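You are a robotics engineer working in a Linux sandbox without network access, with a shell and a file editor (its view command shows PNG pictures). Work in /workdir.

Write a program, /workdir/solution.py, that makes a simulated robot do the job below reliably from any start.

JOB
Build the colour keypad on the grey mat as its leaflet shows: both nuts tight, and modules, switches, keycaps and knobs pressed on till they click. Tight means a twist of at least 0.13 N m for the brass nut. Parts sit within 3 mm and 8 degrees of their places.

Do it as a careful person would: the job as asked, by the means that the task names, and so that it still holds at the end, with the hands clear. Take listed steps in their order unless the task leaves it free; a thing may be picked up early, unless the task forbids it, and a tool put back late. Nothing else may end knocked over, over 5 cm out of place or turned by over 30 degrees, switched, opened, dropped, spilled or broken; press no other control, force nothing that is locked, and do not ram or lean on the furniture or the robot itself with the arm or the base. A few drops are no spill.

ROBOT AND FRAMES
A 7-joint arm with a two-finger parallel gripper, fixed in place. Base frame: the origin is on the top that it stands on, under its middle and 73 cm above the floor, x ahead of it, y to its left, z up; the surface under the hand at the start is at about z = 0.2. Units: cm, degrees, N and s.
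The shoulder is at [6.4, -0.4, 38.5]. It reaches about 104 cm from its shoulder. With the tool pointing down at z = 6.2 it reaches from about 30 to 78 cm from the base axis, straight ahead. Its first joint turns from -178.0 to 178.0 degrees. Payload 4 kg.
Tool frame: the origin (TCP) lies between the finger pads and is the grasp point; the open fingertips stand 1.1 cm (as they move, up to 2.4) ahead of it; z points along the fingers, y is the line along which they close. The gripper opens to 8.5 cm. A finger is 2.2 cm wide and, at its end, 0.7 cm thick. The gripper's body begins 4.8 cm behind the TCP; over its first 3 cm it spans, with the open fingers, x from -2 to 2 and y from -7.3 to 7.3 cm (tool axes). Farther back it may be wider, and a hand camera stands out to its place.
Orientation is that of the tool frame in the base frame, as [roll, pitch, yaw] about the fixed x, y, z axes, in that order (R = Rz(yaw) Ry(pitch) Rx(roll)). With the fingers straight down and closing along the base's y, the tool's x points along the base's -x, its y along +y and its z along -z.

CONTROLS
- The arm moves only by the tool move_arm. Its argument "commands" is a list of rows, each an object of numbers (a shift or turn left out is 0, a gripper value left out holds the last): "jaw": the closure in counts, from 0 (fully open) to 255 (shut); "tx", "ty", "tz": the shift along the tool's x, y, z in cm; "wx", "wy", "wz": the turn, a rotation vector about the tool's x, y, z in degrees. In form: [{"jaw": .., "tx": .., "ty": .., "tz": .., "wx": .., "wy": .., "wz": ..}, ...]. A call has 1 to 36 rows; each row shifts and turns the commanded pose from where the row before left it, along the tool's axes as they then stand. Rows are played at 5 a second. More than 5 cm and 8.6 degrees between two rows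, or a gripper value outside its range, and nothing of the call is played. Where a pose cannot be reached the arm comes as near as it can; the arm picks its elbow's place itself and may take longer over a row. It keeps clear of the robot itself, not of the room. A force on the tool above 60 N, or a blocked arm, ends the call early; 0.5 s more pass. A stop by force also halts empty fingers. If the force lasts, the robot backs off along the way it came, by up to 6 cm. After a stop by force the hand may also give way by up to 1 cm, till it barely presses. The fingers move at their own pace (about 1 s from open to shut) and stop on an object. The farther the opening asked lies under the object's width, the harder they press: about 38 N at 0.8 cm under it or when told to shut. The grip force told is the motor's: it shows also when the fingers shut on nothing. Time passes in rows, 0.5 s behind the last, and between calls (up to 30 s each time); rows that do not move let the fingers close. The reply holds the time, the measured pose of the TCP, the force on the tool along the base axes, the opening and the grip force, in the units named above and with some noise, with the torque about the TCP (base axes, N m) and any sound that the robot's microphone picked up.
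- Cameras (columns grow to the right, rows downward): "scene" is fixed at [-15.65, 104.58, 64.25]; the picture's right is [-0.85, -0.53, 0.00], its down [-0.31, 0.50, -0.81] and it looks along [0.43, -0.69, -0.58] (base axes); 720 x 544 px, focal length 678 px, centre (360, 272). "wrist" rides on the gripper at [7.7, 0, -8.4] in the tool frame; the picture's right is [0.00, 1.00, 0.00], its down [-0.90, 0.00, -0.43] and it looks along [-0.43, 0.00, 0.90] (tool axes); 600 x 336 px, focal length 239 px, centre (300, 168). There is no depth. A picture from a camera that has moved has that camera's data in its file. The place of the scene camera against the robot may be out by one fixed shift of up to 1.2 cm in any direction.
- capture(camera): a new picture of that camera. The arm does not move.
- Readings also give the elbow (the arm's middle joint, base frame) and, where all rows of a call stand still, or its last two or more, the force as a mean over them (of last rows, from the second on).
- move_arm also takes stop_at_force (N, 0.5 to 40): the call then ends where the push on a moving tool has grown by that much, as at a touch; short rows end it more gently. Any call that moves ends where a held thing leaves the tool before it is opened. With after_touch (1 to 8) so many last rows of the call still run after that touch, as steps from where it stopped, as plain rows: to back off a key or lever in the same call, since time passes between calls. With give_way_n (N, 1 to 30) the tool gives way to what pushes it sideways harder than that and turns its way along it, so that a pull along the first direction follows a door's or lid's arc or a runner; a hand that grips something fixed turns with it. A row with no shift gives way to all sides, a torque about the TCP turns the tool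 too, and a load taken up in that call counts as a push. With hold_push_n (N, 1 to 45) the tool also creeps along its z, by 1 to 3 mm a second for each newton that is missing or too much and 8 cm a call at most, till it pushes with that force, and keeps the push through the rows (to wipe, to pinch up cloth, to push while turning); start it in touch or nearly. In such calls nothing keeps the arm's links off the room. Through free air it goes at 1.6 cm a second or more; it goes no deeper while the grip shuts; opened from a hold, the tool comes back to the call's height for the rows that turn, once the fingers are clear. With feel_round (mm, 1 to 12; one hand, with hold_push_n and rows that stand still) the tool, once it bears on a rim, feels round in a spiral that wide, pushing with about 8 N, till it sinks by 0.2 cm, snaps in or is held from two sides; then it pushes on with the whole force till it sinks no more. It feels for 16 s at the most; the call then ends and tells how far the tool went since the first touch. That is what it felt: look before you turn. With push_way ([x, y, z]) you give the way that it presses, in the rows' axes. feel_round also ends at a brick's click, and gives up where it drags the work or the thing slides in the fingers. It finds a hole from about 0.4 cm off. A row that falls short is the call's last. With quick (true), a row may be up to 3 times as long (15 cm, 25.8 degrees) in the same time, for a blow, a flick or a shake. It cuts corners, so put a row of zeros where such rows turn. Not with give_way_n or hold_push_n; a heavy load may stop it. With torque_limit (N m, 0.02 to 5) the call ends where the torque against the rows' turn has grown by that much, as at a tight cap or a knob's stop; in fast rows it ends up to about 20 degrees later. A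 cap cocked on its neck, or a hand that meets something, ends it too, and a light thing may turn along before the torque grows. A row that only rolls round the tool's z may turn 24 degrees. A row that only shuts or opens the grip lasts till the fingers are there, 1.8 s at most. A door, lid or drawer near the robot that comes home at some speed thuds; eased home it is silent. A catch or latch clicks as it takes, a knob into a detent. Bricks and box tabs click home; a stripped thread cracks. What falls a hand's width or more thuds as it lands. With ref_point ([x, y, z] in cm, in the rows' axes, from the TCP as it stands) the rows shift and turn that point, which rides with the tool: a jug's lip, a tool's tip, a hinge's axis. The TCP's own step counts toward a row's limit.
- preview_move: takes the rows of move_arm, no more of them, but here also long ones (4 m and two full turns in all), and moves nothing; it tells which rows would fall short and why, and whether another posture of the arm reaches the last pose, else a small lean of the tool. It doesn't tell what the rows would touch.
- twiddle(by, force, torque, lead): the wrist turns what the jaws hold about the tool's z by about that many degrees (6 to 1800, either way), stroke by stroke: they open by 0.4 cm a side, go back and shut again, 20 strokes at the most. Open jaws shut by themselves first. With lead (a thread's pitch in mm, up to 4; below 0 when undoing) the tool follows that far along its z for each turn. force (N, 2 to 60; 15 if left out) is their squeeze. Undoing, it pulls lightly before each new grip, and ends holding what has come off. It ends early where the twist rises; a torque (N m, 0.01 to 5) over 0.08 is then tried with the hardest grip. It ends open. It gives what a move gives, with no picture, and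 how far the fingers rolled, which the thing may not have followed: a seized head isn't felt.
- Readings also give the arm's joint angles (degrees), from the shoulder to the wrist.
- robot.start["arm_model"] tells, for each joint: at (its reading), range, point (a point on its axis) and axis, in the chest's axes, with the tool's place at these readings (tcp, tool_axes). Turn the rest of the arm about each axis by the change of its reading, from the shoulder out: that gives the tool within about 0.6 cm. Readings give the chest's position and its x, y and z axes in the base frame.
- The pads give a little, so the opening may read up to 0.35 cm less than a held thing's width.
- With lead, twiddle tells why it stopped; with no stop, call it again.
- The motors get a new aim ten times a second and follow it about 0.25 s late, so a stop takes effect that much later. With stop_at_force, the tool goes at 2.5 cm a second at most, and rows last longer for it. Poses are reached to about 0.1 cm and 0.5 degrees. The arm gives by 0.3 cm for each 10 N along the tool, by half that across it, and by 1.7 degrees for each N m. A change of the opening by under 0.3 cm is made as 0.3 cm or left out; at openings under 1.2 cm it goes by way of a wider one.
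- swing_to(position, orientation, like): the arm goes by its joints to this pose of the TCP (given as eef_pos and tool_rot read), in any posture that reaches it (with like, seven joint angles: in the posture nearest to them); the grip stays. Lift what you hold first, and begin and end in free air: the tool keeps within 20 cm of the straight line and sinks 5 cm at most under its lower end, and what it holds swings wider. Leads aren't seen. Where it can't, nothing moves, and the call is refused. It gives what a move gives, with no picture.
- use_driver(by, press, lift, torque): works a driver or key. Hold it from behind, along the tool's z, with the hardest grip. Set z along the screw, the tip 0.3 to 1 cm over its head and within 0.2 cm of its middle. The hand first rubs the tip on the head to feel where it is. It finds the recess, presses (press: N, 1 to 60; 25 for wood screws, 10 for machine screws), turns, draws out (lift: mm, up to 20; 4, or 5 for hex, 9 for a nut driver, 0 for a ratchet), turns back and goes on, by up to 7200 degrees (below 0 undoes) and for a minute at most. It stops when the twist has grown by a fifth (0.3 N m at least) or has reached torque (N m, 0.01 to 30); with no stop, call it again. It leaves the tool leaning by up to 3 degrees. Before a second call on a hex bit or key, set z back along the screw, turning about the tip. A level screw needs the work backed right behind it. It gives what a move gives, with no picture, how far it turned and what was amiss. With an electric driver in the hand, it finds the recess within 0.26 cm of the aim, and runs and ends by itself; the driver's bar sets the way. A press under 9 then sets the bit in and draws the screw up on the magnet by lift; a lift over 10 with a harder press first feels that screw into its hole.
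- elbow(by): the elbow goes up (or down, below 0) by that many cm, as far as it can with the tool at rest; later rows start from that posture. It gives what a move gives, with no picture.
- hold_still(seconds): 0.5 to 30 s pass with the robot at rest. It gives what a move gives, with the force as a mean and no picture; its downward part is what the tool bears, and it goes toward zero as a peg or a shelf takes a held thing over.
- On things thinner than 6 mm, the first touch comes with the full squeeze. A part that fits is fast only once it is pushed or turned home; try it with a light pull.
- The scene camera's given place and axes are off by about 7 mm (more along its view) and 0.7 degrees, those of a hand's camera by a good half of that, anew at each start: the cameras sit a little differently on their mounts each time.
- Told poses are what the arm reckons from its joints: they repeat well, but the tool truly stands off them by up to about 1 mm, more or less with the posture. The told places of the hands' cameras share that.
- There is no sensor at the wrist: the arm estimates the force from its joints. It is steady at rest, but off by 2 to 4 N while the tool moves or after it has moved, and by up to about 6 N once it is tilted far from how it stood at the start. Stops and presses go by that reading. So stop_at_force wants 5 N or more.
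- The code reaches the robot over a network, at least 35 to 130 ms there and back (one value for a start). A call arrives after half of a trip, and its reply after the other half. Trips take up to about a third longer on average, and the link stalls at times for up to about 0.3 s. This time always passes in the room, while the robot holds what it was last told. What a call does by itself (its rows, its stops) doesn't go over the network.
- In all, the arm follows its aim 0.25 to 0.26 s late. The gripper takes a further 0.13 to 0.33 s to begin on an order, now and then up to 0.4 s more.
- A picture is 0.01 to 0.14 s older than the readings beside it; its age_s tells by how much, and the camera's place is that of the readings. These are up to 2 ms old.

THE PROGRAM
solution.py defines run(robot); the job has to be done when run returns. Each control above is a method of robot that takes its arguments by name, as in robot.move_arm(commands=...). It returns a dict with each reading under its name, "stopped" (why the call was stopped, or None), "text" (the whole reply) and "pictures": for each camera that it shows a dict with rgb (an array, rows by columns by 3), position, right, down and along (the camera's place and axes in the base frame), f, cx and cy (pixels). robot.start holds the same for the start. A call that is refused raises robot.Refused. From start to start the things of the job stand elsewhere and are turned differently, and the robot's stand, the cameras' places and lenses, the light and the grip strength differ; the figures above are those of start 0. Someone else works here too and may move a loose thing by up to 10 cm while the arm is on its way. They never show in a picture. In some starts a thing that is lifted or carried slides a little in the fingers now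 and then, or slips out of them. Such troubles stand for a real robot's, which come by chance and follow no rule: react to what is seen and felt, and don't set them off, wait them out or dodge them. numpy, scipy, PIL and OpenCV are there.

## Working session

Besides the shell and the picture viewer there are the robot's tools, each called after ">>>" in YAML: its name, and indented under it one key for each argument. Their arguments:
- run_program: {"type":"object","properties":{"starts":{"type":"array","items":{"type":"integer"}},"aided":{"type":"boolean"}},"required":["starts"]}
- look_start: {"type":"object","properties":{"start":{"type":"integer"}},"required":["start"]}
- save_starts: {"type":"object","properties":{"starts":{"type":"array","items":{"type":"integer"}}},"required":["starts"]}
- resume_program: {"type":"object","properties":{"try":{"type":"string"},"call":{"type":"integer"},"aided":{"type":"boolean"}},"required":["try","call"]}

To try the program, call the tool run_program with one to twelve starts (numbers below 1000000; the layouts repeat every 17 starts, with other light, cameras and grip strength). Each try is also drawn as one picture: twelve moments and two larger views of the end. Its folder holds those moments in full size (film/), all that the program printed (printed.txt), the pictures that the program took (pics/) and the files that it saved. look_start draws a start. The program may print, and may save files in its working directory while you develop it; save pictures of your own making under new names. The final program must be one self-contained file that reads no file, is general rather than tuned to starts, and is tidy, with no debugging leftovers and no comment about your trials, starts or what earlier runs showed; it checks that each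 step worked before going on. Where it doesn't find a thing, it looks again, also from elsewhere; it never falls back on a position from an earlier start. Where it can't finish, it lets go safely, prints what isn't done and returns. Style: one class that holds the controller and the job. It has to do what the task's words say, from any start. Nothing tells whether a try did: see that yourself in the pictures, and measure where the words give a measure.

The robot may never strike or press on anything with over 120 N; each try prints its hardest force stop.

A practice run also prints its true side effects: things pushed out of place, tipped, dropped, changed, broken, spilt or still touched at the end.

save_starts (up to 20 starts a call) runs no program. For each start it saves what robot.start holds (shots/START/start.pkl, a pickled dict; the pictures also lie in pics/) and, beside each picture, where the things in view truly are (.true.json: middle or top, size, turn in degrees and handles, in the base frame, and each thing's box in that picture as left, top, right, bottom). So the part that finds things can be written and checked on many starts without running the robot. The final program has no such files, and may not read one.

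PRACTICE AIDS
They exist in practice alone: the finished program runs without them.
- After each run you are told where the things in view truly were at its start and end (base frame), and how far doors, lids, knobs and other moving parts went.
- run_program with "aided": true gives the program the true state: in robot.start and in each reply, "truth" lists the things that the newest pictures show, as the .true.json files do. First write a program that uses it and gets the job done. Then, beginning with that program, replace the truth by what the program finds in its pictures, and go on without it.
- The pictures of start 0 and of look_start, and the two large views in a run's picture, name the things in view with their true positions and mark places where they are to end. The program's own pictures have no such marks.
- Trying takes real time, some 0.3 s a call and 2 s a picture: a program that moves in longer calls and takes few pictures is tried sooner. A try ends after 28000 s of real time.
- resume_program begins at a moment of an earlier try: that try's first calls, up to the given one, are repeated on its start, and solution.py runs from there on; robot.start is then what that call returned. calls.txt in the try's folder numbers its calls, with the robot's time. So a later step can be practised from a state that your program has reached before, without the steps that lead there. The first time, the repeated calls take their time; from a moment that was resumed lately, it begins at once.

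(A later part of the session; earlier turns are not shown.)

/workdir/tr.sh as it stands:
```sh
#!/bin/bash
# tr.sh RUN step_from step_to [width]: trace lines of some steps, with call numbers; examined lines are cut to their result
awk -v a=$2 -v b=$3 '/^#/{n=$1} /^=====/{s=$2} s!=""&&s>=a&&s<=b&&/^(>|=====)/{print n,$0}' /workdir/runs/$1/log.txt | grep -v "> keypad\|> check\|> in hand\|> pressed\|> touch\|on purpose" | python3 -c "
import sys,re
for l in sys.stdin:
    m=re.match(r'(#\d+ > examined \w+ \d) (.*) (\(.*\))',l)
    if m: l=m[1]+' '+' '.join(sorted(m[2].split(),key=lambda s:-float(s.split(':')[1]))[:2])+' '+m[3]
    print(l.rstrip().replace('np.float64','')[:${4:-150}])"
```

```bash
cd /workdir; for d in runs/031*; do echo "$d: $(awk '/^#/{n=$1} /TROUBLE|missed|STUCK|hemmed|> search|leant/{printf "%s %s %s %s %s| ",n,$2,$3,$4,$5}' $d/log.txt | cut -c1-330)"; done; grep -n -B6 -A4 "force on the tool\|above 60\|N)" runs/031_start82/log.txt | grep -v TOUCH | cut -c1-260 | head -30
```

```text
runs/031_start67: 
runs/031_start68: #44 TROUBLE the board slipped| #320 TROUBLE the switch slipped| 
runs/031_start69: #166 missed screen (34.83,-21.83,0.20 y150.9| 
runs/031_start70: #282 search switch  | 
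runs/031_start71: 
runs/031_start73: #131 search radio  | 
runs/031_start74: 
runs/031_start76: #216 missed switch (29.18,-68.47,0.20 y84.2| 
runs/031_start78: #45 TROUBLE the board slipped| #66 TROUBLE the board slipped| #123 TROUBLE the nut slipped| #384 missed red (19.92,16.83,0.20 y44.3| 
runs/031_start79: #196 TROUBLE the radio slipped| #222 missed radio (52.01,-17.82,0.56 y163.0| #264 missed radio (52.03,-17.86,0.56 y163.3| #307 search radio  | #383 missed radio (56.99,-36.09,0.20 y140.0| #420 TROUBLE the radio did| #438 missed radio (44.99,-30.09,0.20 y140.0| #503 TROUBLE the radio did| #540 TROUBLE the radio did| #558 missed r
runs/031_start80: 
runs/031_start82: #1 STUCK   | #209 TROUBLE the fingers lost| #237 missed radio (40.08,55.91,0.20 y-119.9| 
248-> touch 0.47
249-#202 move4 {'hold_push_n': 5} [19.44, 26.19, 5.94] [-180.0, 0.3, 9.9] F [-3.1, 1.2, 3.4] Tz 0.26 w 2.04 40.4   j [62, 45, 0, 135, -17, 0, -36] t541.4 r729
250-#203 twid0 {'by': 1800, 'force': 15, 'torque': 0.17, 'lead': 0.7} [19.49, 26.2, 5.73] [179.9, 0.1, 79.5] F [0.9, 2.3, -0.9] Tz 0.22 w 3.15 0.1  {'fingers rolled': 468.0, 'strokes': 8} j [63, 45, 0, 135, -171, 1, -172] t605.1 r786
251-#204 swin0  [19.4, 26.16, 5.82] [179.9, 0.1, 79.5] F [1.1, 0.5, 0.2] Tz -0.06 w 3.15 0.0   j [63, 45, 0, 136, -171, 1, -172] t606.0 r787
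252-#205 twid0 {'by': 1800, 'force': 15, 'torque': 0.17, 'lead': 0.7} [19.52, 26.2, 5.69] [-179.9, 0.9, 99.9] F [1.7, 1.0, -0.3] Tz 0.22 w 3.12 0.1  {'fingers rolled': 700.0, 'strokes': 5} j [63, 45, 0, 135, -171, -1, -152] t666.9 r868
253-#206 swin0  [19.43, 26.15, 5.7] [179.8, -0.1, 99.9] F [1.2, 0.2, -0.4] Tz 0.23 w 3.12 0.1   j [63, 45, 0, 136, -171, 1, -152] t667.8 r869
254:#207 twid0 {'by': 1800, 'force': 15, 'torque': 0.17, 'lead': 0.7} [19.46, 26.01, 5.15] [179.6, -5.5, 151.6] F [-2.6, -0.7, 0.9] Tz 0.12 w 2.04 39.4 the force on the tool passed its limit at 67 N (the readings are from after the stop); the commanded pose is
255-#208 move1  [19.62, 26.04, 5.12] [179.6, -5.5, 151.6] F [1.7, -2.3, 0.1] Tz 0.07 w 3.09 0.2   j [53, 47, -4, 136, -134, 3, -130] t729.6 r960
256-#209 move1  [19.98, 25.93, 9.07] [179.5, -5.5, 151.7] F [0.3, 0.1, 1.0] Tz -0.11 w 3.12 0.0   j [43, 41, -17, 135, -134, -7, -130] t730.6 r961
257-> TROUBLE the fingers lost the nut
258-#210 move1  [19.99, 25.86, 13.26] [179.4, -5.5, 151.6] F [0.0, 2.3, -0.3] Tz 0.15 w 3.12 0.1   j [34, 35, -29, 134, -142, -18, -123] t731.4 r962
```

```bash
cd /workdir && ./tr.sh 031_start79 5 5 170 | head -70
```

```text
#165 ===== 5 radio call 165
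#174 > examined radio 3 ra-0:0.63 ra-33:0.62 (57.73,-14.89,0.00 y-56.5 t0.0)
#179 > grasp radio (57.77,-14.94,0.00 y-55.0 t0.0) 0.63 5.00 0 False 3.92
#183 > set down radio (56.99,-18.09,0.20 y160.0 t0.0) 0.00
#190 > grasp radio (56.85,-17.91,0.20 y159.3 t0.0) 0.78 1.44 0 False 2.75
#196 > TROUBLE the radio slipped out of the fingers
#205 > suspects radio 0.32@51,-18 0.27@45,-22 0.29@41,-21 0.27@44,-21 0.26@45,-22 0.26@64,-16 0.38@61,-37 0.32@60,-31
#213 > examined radio 3 ra52:0.39 ra180:0.34 (52.01,-17.82,0.56 y163.0 t52.3)
#213 > truth [([51.4, -17.6, 1.2], -17.0, 122, [0.0, 2.3])]
#222 > examined radio 3 ra-180:0.37 ra-101:0.36 (51.10,-17.60,1.44 y-17.9 t180.0)
#222 > missed radio (52.01,-17.82,0.56 y163.0 t52.3) 0.39
#231 > suspects radio 0.41@43,-19 0.41@43,-19 0.32@49,-20 0.45@51,-18 0.34@61,-20 0.34@61,-24 0.28@46,-21 0.30@42,-22 0.26@45,-23
#239 > examined radio 3 ra-90:0.27 ra-42:0.24 (43.70,-21.04,3.35 y-177.9 t90.1)
#247 > examined radio 3 ra180:0.30 ra40:0.26 (50.93,-18.20,1.44 y162.0 t180.0)
#255 > examined radio 3 ra54:0.40 ra-52:0.40 (52.03,-17.86,0.56 y163.3 t53.5)
#264 > examined radio 3 ra-180:0.37 ra80:0.36 (51.12,-17.55,1.44 y-17.6 t180.0)
#264 > missed radio (52.03,-17.86,0.56 y163.3 t53.5) 0.40
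#273 > suspects radio 0.35@61,-17 0.35@61,-20 0.32@45,-20 0.34@61,-22 0.28@49,-23 0.26@51,-15 0.30@42,-22 0.29@42,-22 0.42@43,-19 0.35@61,-17 0.36@42,-19 0.32@49,-20 0.36
#281 > examined radio 3 ra180:0.31 ra49:0.27 (63.77,-16.14,1.24 y-89.8 t180.0)
#290 > examined radio 3 ra48:0.27 ra180:0.27 (61.00,-17.62,-0.00 y1.3 t0.0)
#299 > examined radio 3 ra-180:0.28 ra41:0.22 (44.59,-21.51,3.94 y-179.8 t180.0)
#307 > examined radio 3 ra180:0.27 ra49:0.25 (61.16,-20.80,1.24 y-0.7 t180.0)
#307 > search radio
#335 > suspects radio 0.37@26,-31 0.42@59,-33 0.42@59,-33 0.33@22,-48 0.35@61,-40 0.32@8,-46 0.27@61,-31 0.27@61,-25 0.27@61,-38 0.27@61,-40 0.26@61,-27 0.26@54,-48 0.27@
#344 > examined radio 3 ra-180:0.17 ra-94:0.17 (25.11,-32.09,2.44 y-0.3 t180.0)
#352 > examined radio 3 ra-180:0.53 ra-0:0.51 (58.99,-32.97,0.20 y59.1 t0.0)
#362 > examined radio 3 ra-0:0.54 ra180:0.48 (59.01,-32.97,0.20 y59.1 t0.0)
#365 > grasp radio (59.03,-32.97,0.20 y58.7 t0.0) 0.54 5.00 0 False 0.52
#369 > set down radio (56.99,-36.09,0.20 y140.0 t0.0) 0.10
#383 > examined radio 3 ra-0:0.32 ra180:0.30 (56.47,-36.95,0.20 y-39.5 t0.0)
#383 > missed radio (56.99,-36.09,0.20 y140.0 t0.0) 0.00
#387 > suspects radio 0.48@57,-37 0.34@61,-36 0.33@61,-37 0.34@61,-30 0.34@61,-30 0.34@61,-27 0.32@61,-41 0.33@61,-44 0.30@64,-46
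#393 > examined radio 3 ra0:0.40 ra-180:0.33 (56.91,-36.44,0.20 y139.9 t0.0)
#403 > examined radio 3 ra0:0.42 ra38:0.35 (57.10,-36.16,0.20 y139.2 t0.0)
#406 > grasp radio (57.09,-36.17,0.20 y139.7 t0.0) 0.42 5.00 0 False 2.15
#420 > TROUBLE the radio did not click home
#422 > set down radio (44.99,-30.09,0.20 y140.0 t0.0) 0.00
#438 > examined radio 3 ra0:0.32 ra180:0.30 (45.17,-30.22,0.20 y-40.9 t0.0)
#438 > missed radio (44.99,-30.09,0.20 y140.0 t0.0) 0.00
#447 > suspects radio 0.46@41,-22 0.37@44,-22 0.48@45,-30 0.37@44,-22 0.36@45,-22 0.33@41,-23 0.25@36,-25 0.36@45,-22 0.31@44,-21 0.25@42,-20
#458 > examined radio 3 ra42:0.26 ra-43:0.25 (41.34,-21.54,2.70 y179.6 t0.0)
#464 > examined radio 3 ra41:0.24 ra-180:0.24 (42.86,-20.85,2.70 y-88.3 t0.0)
#472 > examined radio 3 ra0:0.38 ra-180:0.35 (44.97,-30.04,0.20 y138.3 t0.0)
#484 > examined radio 3 ra0:0.46 ra180:0.32 (45.01,-30.08,0.20 y139.9 t0.0)
#489 > grasp radio (44.99,-30.05,0.20 y140.0 t0.0) 0.46 5.00 0 False 1.73
#503 > TROUBLE the radio did not click home
#505 > set down radio (44.99,-30.09,0.20 y140.0 t0.0) 0.00
#521 > examined radio 3 ra0:0.47 ra-180:0.31 (44.95,-30.07,0.20 y139.9 t0.0)
#526 > grasp radio (44.93,-30.05,0.20 y140.0 t0.0) 0.47 5.00 0 False 1.71
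#540 > TROUBLE the radio did not click home
#542 > set down radio (44.99,-30.09,0.20 y140.0 t0.0) 0.20
#558 > examined radio 3 ra38:0.36 ra-180:0.34 (45.10,-30.24,0.20 y-40.9 t0.0)
#558 > missed radio (44.99,-30.09,0.20 y140.0 t0.0) 0.00
#567 > suspects radio 0.47@44,-22 0.27@48,-24 0.37@44,-22 0.35@45,-22 0.31@41,-23 0.44@45,-22 0.37@44,-31
#575 > examined radio 3 ra-89:0.26 ra42:0.24 (42.87,-20.33,2.70 y-89.6 t0.0)
#583 > examined radio 3 ra180:0.15 ra-51:0.14 (48.16,-23.50,2.40 y178.1 t0.0)
#595 > examined radio 3 ra-43:0.28 ra43:0.27 (41.27,-21.60,2.70 y-179.2 t0.0)
#601 > examined radio 3 ra0:0.48 ra-180:0.37 (44.94,-30.08,0.20 y140.0 t0.0)
#615 > examined radio 3 ra0:0.39 ra-180:0.31 (44.69,-30.38,0.20 y140.3 t0.0)
#620 > grasp radio (44.67,-30.37,0.20 y139.7 t0.0) 0.39 5.00 0 False 1.82
#633 > TROUBLE the radio did not click home
#635 > set down radio (44.99,-30.09,0.20 y140.0 t0.0) 0.20
#639 > search radio
#665 > suspects radio 0.29@47,-25 0.31@8,-46 0.29@61,-32 0.29@61,-37 0.27@61,-26 0.27@61,-42 0.27@61,-27 0.28@61,-45 0.26@55,-48 0.29@61,-22 0.35@51,-17 0.28@61,-21
#673 > examined radio 3 ra-46:0.18 ra52:0.16 (45.76,-22.62,2.72 y0.2 t45.9)
#679 > examined radio 3 ra0:0.26 ra-48:0.19 (9.29,-44.39,0.20 y177.2 t0.0)
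#686 > examined radio 3 ra-180:0.28 ra46:0.27 (61.11,-30.40,-0.00 y0.3 t0.0)
#693 > examined radio 3 ra-180:0.29 ra0:0.23 (61.08,-34.61,-0.00 y-1.0 t0.0)
#693 > search radio
#732 > suspects radio 0.41@32,-49 0.30@11,-35 0.31@5,-35 0.27@18,-15 0.29@61,-27 0.28@61,-43 0.25@61,-30 0.26@61,-40 0.28@43,-19 0.27@41,-20 0.28@8,-46 0.35@41,-22 0.33@4
```

```bash
cd /workdir && wc -l src/*.py && cat src/a_geometry.py src/b_models.py
```

```text
    86 src/a_geometry.py
   238 src/b_models.py
   289 src/c_vision.py
    69 src/d_parts.py
   159 src/e_reach.py
    12 src/f_trouble.py
   283 src/g_controller.py
   341 src/h_survey.py
   245 src/i_hand.py
   296 src/j_keypad.py
     4 src/z_run.py
  2022 total
"""Builds the colour keypad on the grey mat, in the order of its leaflet.

Units are cm, degrees, N and N m. Poses are 4 x 4 matrices in the base frame unless named otherwise.
Things are found by fitting small solid models to the edges in the wrist camera's pictures.
"""
from contextlib import suppress
from dataclasses import dataclass
from functools import cache
from itertools import product
from types import SimpleNamespace

import cv2
import numpy as np
from scipy import fft
from scipy.spatial.transform import Rotation

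# ---------------------------------------------------------------------------------------- geometry

UP = np.array([0.0, 0.0, 1.0])
inverse = np.linalg.inv
norm = np.linalg.norm


def shift(x=0.0, y=0.0, z=0.0):
    pose = np.eye(4)
    pose[:3, 3] = x, y, z
    return pose


def turn(x=0.0, y=0.0, z=0.0):
    """The turn by a rotation vector."""
    pose = np.eye(4)
    pose[:3, :3] = Rotation.from_rotvec([x, y, z], degrees=True).as_matrix()
    return pose


def frame(x, y, z, yaw=0.0):
    return shift(x, y, z) @ turn(z=yaw)


def carry(pose, points):
    return np.asarray(points, float) @ pose[:3, :3].T + pose[:3, 3]


def rotation_vector(pose):
    return Rotation.from_matrix(pose[:3, :3]).as_rotvec(degrees=True)


def wrap(angle, period=360.0):
    return (angle + period / 2) % period - period / 2


def yaw_of(pose):
    return np.degrees(np.arctan2(-pose[0, 1], pose[1, 1]))


def tip_of(pose):
    """How far a pose is tipped about its own y axis."""
    return np.degrees(np.arctan2(-pose[2, 0], pose[2, 2]))


def tilt_of(pose):
    return np.degrees(np.arccos(np.clip(pose[2, 2], -1, 1)))


def apart(first, second):
    """The level distance between two poses."""
    return norm(first[:2, 3] - second[:2, 3])


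def unit(vectors):
    return vectors / np.maximum(norm(vectors, axis=-1, keepdims=True), 1e-9)


def oblong(length, width, z, x=0.0, y=0.0):
    corners = np.array([[-1, -1, 0], [1, -1, 0], [1, 1, 0], [-1, 1, 0]])
    return corners * [length / 2, width / 2, 0] + [x, y, z]


def disc(radius, z, x=0.0, y=0.0):
    count = 16 if radius > 0.4 else 8
    angles = np.arange(count) * 2 * np.pi / count
    radius /= np.cos(np.pi / count) ** 0.67
    return np.c_[x + radius * np.cos(angles), y + radius * np.sin(angles), np.full(count, z)]


# ------------------------------------------------------------------------------------------ models

# The step in (log brightness, red over green, yellow over blue) from the surroundings into each paint.
CONTRAST = {
    "light": (1.0, 0.0, 0.0), "dark": (-1.0, 0.0, 0.0), "black": (-1.0, 0.0, 0.0), "shadow": (-1.0, 0.0, 0.0),
    "red": (0.0, 0.7, 0.3), "green": (0.0, -0.9, 0.2), "blue": (0.0, -0.3, -0.8),
    "yellow": (0.0, 0.2, 0.8), "purple": (0.0, 0.5, -0.8), "white": (1.0, 0.0, 0.0),
    "cream": (0.9, 0.0, 0.8), "brass": (0.0, 0.3, 0.8), "wood": (0.0, 0.8, 0.8),
    "navy": (-0.25, -0.3, -0.9), "tin": (0.3, 0.3, 0.9), "bare": (0.0, 1.2, -0.3),
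}
# The same for upright faces, which lie in the shade.
SIDE_CONTRAST = {**CONTRAST, "white": (-1.0, 0.0, 0.0)}
SHADED = ("red", "green", "blue", "yellow", "purple", "white", "cream", "brass")


def solid(paint, *levels):
    """A convex solid through the given outlines, from the bottom up; one outline makes a flat mark."""
    sides = [unit(np.cross(np.roll(low, -1, 0) - low, high - low)) for low, high in zip(levels, levels[1:])]
    bands = [np.tile(-UP, (len(levels[0]), 1)), *sides, np.tile(UP, (len(levels[0]), 1))]
    edges = [(ring, np.roll(ring, -1, 0), below, above) for ring, below, above in zip(levels, bands, bands[1:])]
    edges += [(low, high, side, np.roll(side, 1, 0)) for low, high, side in zip(levels, levels[1:], sides)]
    normals = np.vstack([-UP, UP, *sides])
    anchors = np.vstack([levels[0][0], levels[-1][0], *levels[:-1]])
    corners = np.vstack(levels)
    return SimpleNamespace(paint=paint, levels=levels, corners=corners, low=corners.min(0), high=corners.max(0),
                           flat=not sides,
                           edges=[np.vstack(column) for column in zip(*edges)],
                           planes=np.c_[normals, -np.sum(normals * anchors, 1)])


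def block(paint, length, width, bottom, top, x=0.0, y=0.0):
    return solid(paint, oblong(length, width, bottom, x, y), oblong(length, width, top, x, y))


def drum(paint, radius, bottom, top, x=0.0, y=0.0):
    return solid(paint, disc(radius, bottom, x, y), disc(radius, top, x, y))


def moved(solids, pose):
    return [solid(body.paint, *(carry(pose, level) for level in body.levels)) for body in solids]


def model(solids, spacing, glinting=None):
    """Sample points along the edges of some solids, with the two faces that meet at each.

    A solid without paint only hides others. glinting is a second model, for a part that looks different where it
    mirrors the light.
    """
    rows = []
    for index, body in enumerate(solids):
        for start, end, first, second in zip(*body.edges) if body.paint else []:
            length = norm(end - start)
            count = max(1, int(length / spacing))
            for share in (np.arange(count) + 0.5) / count:
                rows.append([*(start + share * (end - start)), *unit(end - start), *first, *second,
                             *body.corners.mean(0), *CONTRAST[body.paint], index, min(1, length / spacing)])
    table = np.array(rows)
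    paints = np.array([body.paint or "" for body in solids])[table[:, 18].astype(int)]
    corners = np.vstack([body.corners for body in solids])
    alike = [body for body in solids if body.paint in SHADED and sum(other.paint == body.paint for other in solids) > 1]
    return SimpleNamespace(solids=solids, alike=alike, point=table[:, 0:3], tangent=table[:, 3:6], first=table[:, 6:9],
                           second=table[:, 9:12], inside=table[:, 12:15], contrast=table[:, 15:18],
                           side_contrast=np.array([SIDE_CONTRAST[paint] for paint in paints]),
                           weight=table[:, 19], shaded=np.isin(paints, SHADED), paint=paints,
                           corners=corners, low=corners.min(0), high=corners.max(0), glinting=glinting)


# The keypad's frame: x runs from the modules to the knobs, y to the back row of keys, z = 0 under the base.
STUDS = (-10.8, 10.8)
SOCKETS = {"radio": -7.5, "screen": -4.1}
KEYS = {"red": (-0.8, 1.55), "green": (2.0, 1.55), "blue": (4.8, 1.55),
        "yellow": (-0.8, -1.55), "white": (2.0, -1.55), "purple": (4.8, -1.55)}
SHAFTS = ((7.9, 1.55), (7.9, -1.55))
MAT_TOP, RACK_TOP = 0.2, 1.2

# The finished keypad as the leaflet draws it from above.
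TOP_VIEW = [solid("dark", oblong(25, 7, 0)), *(solid("brass", disc(1.05, 0, x)) for x in STUDS),
            *(solid(colour, oblong(1.8, 1.8, 0, *at)) for colour, at in KEYS.items() if colour != "white")]
PIN_ROWS = [solid("light", oblong(0.22, 3.25, 0.93, x)) for x in (-0.8, 0.8)]
PLUG = block("shadow", 0.9, 2.5, 0, 0.7)
GLASS = block("black", 1.42, 3.4, 0.92, 1.3)


def radio_fittings(paint):
    """The radio's shield, its socket at the front and its aerial at the back."""
    return [block(paint, 1.25, 1.7, 0.92, 1.2, 0, 0.28), block(paint, 0.72, 0.56, 0.92, 1.24, 0, -1.47),
            solid(paint, oblong(1.22, 0.42, 0.93, 0, 1.49))]


MODELS = {
    "mat": model([solid("dark", oblong(55, 32, 0))], 1.0),
    "leaflet": model(moved(TOP_VIEW, shift(10.3, 4.4) @ np.diag([0.742, 0.742, 1, 1])), 0.3),
    "rack": model([block("wood", 1.0, 16.0, 0, 1.0, x) for x in (-6.5, 6.5)] + [block("wood", 12, 1.0, 0, 0.6)], 0.5),
    "base": model([block("dark", 24.95, 6.95, 0.35, 1.0), solid("light", oblong(24.7, 6.7, 1.0))]
                  + [block("dark", 19, 0.6, 1.0, 1.6, 0, y) for y in (-2, 2)]
                  + [solid("brass", disc(0.55, 1.45, x)) for x in STUDS]
                  + [solid("light", disc(0.2, 3.3, x)) for x in STUDS], 0.4),
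    "board": model([solid("green", oblong(23.56, 5.8, 0.2))]
                   + [block(None, 20, 0.35, 0, 0.6, 0, y) for y in (-2.8, 2.8)]
                   + [solid("brass", disc(0.63, 0.6, x)) for x in STUDS]
                   + [solid("dark", disc(0.3, 0.6, x)) for x in STUDS]
                   + [block("bare", 1.55, 3.14, 0.2, 1.05, x) for x in SOCKETS.values()]
                   + [block("bare", 1.2, 1.2, 0.2, 0.62, *at) for at in SHAFTS]
                   + [solid("light", oblong(0.44, 0.4, 0.28, x, y - 0.38)) for x, y in KEYS.values()]
                   + [solid("bare", oblong(1.1, 0.44, 0.28, x, y + 0.32)) for x, y in KEYS.values()], 0.35),
    "plate": model([solid("light", oblong(23.6, 5.79, 0.3))]
                   + [solid("dark", disc(0.3, 0.3, x)) for x in STUDS]
                   + [solid("dark", oblong(1.74, 3.32, 0.3, x)) for x in SOCKETS.values()]
                   + [solid("dark", oblong(1.4, 1.4, 0.3, *at)) for at in KEYS.values()]
                   + [solid("dark", disc(0.55, 0.3, *at)) for at in SHAFTS], 0.35),
    "nut": model([drum("brass", 1.06, 0.4, 1.4), solid("dark", disc(0.25, 1.4)),
                  drum("brass", 0.6, 0, 0.4), solid("dark", disc(0.29, 0))], 0.2),
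    "radio": model([block("navy", 1.9, 3.6, 0.7, 0.92), *radio_fittings("tin"), PLUG], 0.2,
                   glinting=model([*PIN_ROWS, *radio_fittings("light")], 0.2)),
    "screen": model([block("black", 1.9, 3.6, 0.7, 0.92), GLASS, PLUG], 0.2, glinting=model([*PIN_ROWS, GLASS], 0.2)),
    "switch": model([solid("cream", oblong(1.55, 1.55, 0.5), oblong(1.55, 1.55, 1.2), oblong(1.27, 1.27, 1.33)),
                     block("red", 0.45, 0.45, 1.33, 1.65), block("shadow", 1.38, 1.38, 0, 0.5)], 0.15),
    "knob": model([drum("black", 0.88, 0, 1.62), solid("light", disc(0.72, 1.62)), solid("shadow", disc(0.4, 0))], 0.2),
    **{colour: model([solid(colour, oblong(1.79, 1.79, 0), oblong(1.79, 1.79, 0.8), oblong(1.4, 1.4, 1.2)),
                      solid("shadow", oblong(0.76, 0.76, 0))], 0.2)
       for colour in KEYS},
}
OUTLINES = {**MODELS, "base": model([solid("dark", oblong(24.95, 6.95, 1.0))] + MODELS["base"].solids[2:6], 0.4)}


def part(period, width, grip, entry, bulk, hue=None, chance=0.45):
    """What the job needs to know of a kind of part.

    period is the turn after which it looks the same, width its size between the fingers, grip the height of the
    fingertips over its bottom, entry the height over its seat at which it can first meet the keypad, bulk the room
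    it takes, hue its colour, and chance the likeness that other things reach.
    """
    return SimpleNamespace(period=period, width=width, grip=grip, entry=entry, bulk=bulk, hue=hue, chance=chance)


def lump(length, width, height, x=0.0):
    return [block("dark", length, width, 0, height, x)]


CAP_HUES = {"red": (0.93, 0.52), "green": (-0.67, 0.22), "blue": (-0.22, -0.71),
            "yellow": (0.18, 0.8), "white": (0.03, 0.05), "purple": (0.4, -0.35)}
PARTS = {
    "rack": part(180, None, None, None, MODELS["rack"].solids, chance=0.08),
    "base": part(180, 7.0, 0.2, None, lump(25, 7, 1.6) + [lump(1, 1, 3.3, x)[0] for x in STUDS], chance=0.33),
    "board": part(360, 5.8, 0.05, 1.7, lump(23.6, 5.8, 0.6) + lump(5, 3.2, 1.05, -5.8) + lump(0.6, 3.7, 2.3, 7.9),
                  chance=0.35),
    "plate": part(360, 5.8, -0.6, 1.7, lump(23.6, 5.8, 0.3), chance=0.4),
    "nut": part(15, 2.1, 0.35, 0.8, lump(1.9, 1.9, 1.4), (0.3, 0.7)),
    "radio": part(360, 3.6, 0.52, 0.65, lump(1.9, 3.6, 1.3), (-0.08, -0.28), 0.34),
    "screen": part(180, 3.6, 0.52, 0.65, lump(1.9, 3.6, 1.3), (0.03, 0.03), 0.48),
    "switch": part(90, 1.55, 0.68, 0.5, lump(1.55, 1.55, 1.65), (0.2, 0.2), 0.38),
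    "knob": part(15, 1.76, 0.45, 1.15, lump(1.6, 1.6, 1.62), (0.02, 0.02)),
    **{colour: part(90, 1.8, 0.15, 0.4, lump(1.8, 1.8, 1.2), hue) for colour, hue in CAP_HUES.items()},
}
SMALL = [kind for kind, entry in PARTS.items() if entry.hue]

# The leaflet's steps: each part with its seat in the keypad's frame.
STEPS = [SimpleNamespace(kind=kind, seat=shift(*at)) for kind, *at in (
    ("base", 0, 0, 0), ("board", 0, 0, 1.6), ("plate", 0, 0, 2.2),
    *(("nut", x, 0, 2.5) for x in STUDS),
    *((kind, x, 0, 2.02) for kind, x in SOCKETS.items()),
    *(("switch", *at, 2.0) for at in KEYS.values()),
    *((colour, *at, 3.3) for colour, at in KEYS.items()),
    *(("knob", *at, 2.75) for at in SHAFTS))]


@dataclass(eq=False)
class Thing:
    """Something that is thought to lie at a pose.

    score is its last likeness, merit all the evidence for it, sure whether it is known which way up it lies, and
    grip its pose in the tool frame while it is held.
    """

    kind: str
    pose: np.ndarray
    score: float = 0.0
    merit: float = 1.0
    sure: bool = False
    grip: np.ndarray = None

    def __post_init__(self):
        self.bulk = PARTS[self.kind].bulk

    @property
    def middle(self):
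        return middle_of(self.kind, self.pose)

    @property
    def toppled(self):
        return tilt_of(self.pose) > 5

    @property
    def plain(self):
        """Whether it is a small part that stands upright on the table or the mat."""
        return self.kind in SMALL and not self.toppled and self.pose[2, 3] < 0.5


def middle_of(kind, pose):
    return carry(pose, (MODELS[kind].low + MODELS[kind].high) / 2)


def resting(kind, spot, yaw, tip=0.0):
    """The pose of a small part that is tipped about its y axis and stands on a spot."""
    pose = turn(z=yaw) @ turn(y=tip)
    return shift(*(spot - np.append(middle_of(kind, pose)[:2], carry(pose, MODELS[kind].corners)[:, 2].min()))) @ pose


def rest_poses(kind, spot, stride=15):
    """For each way that a small part can lie, its poses on a spot."""
    period = PARTS[kind].period
    tips = (0, 45, 90, 180) + ((-45, -90) if period == 360 else ())
    return [[resting(kind, spot, yaw, tip) for yaw in range(0, 360 if tip % 180 else period, stride)] for tip in tips]


def nearest_twin(kind, pose, other):
    """Of the poses in which a part looks the same, the one that is turned most like another."""
    twins = [pose @ turn(z=spin) for spin in range(0, 360, PARTS[kind].period)]
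    return max(twins, key=lambda twin: twin[:2, 1] @ other[:2, 1] - 2 * abs(twin[2, 1] - other[2, 1]))


def fingertip(opening):
    """How far the fingertips stand ahead of the TCP; they swing on an arc."""
    return 1.1 + 5.715 * (np.sqrt(1 - (opening / 11.43 - 0.094) ** 2) - 0.759)


def finger_solids(opening):
    """What the gripper hides from the wrist camera, in the tool frame."""
    tip, solids = fingertip(opening), [block("black", 4.4, 15, -9, -4.0)]
    for side in (-1, 1):
        inner = side * opening / 2
        solids += [solid("black", oblong(2.3, 1.7, tip - 3.8, 0, inner + side * 0.8),
                         oblong(2.3, 0.85, tip, 0, inner + side * 0.38)),
                   solid("black", oblong(4, 7, -5, 0, inner + side * 3.5),
                         oblong(2.6, 3, tip - 3.8, 0, inner + side * 1.5))]
    return solids
```

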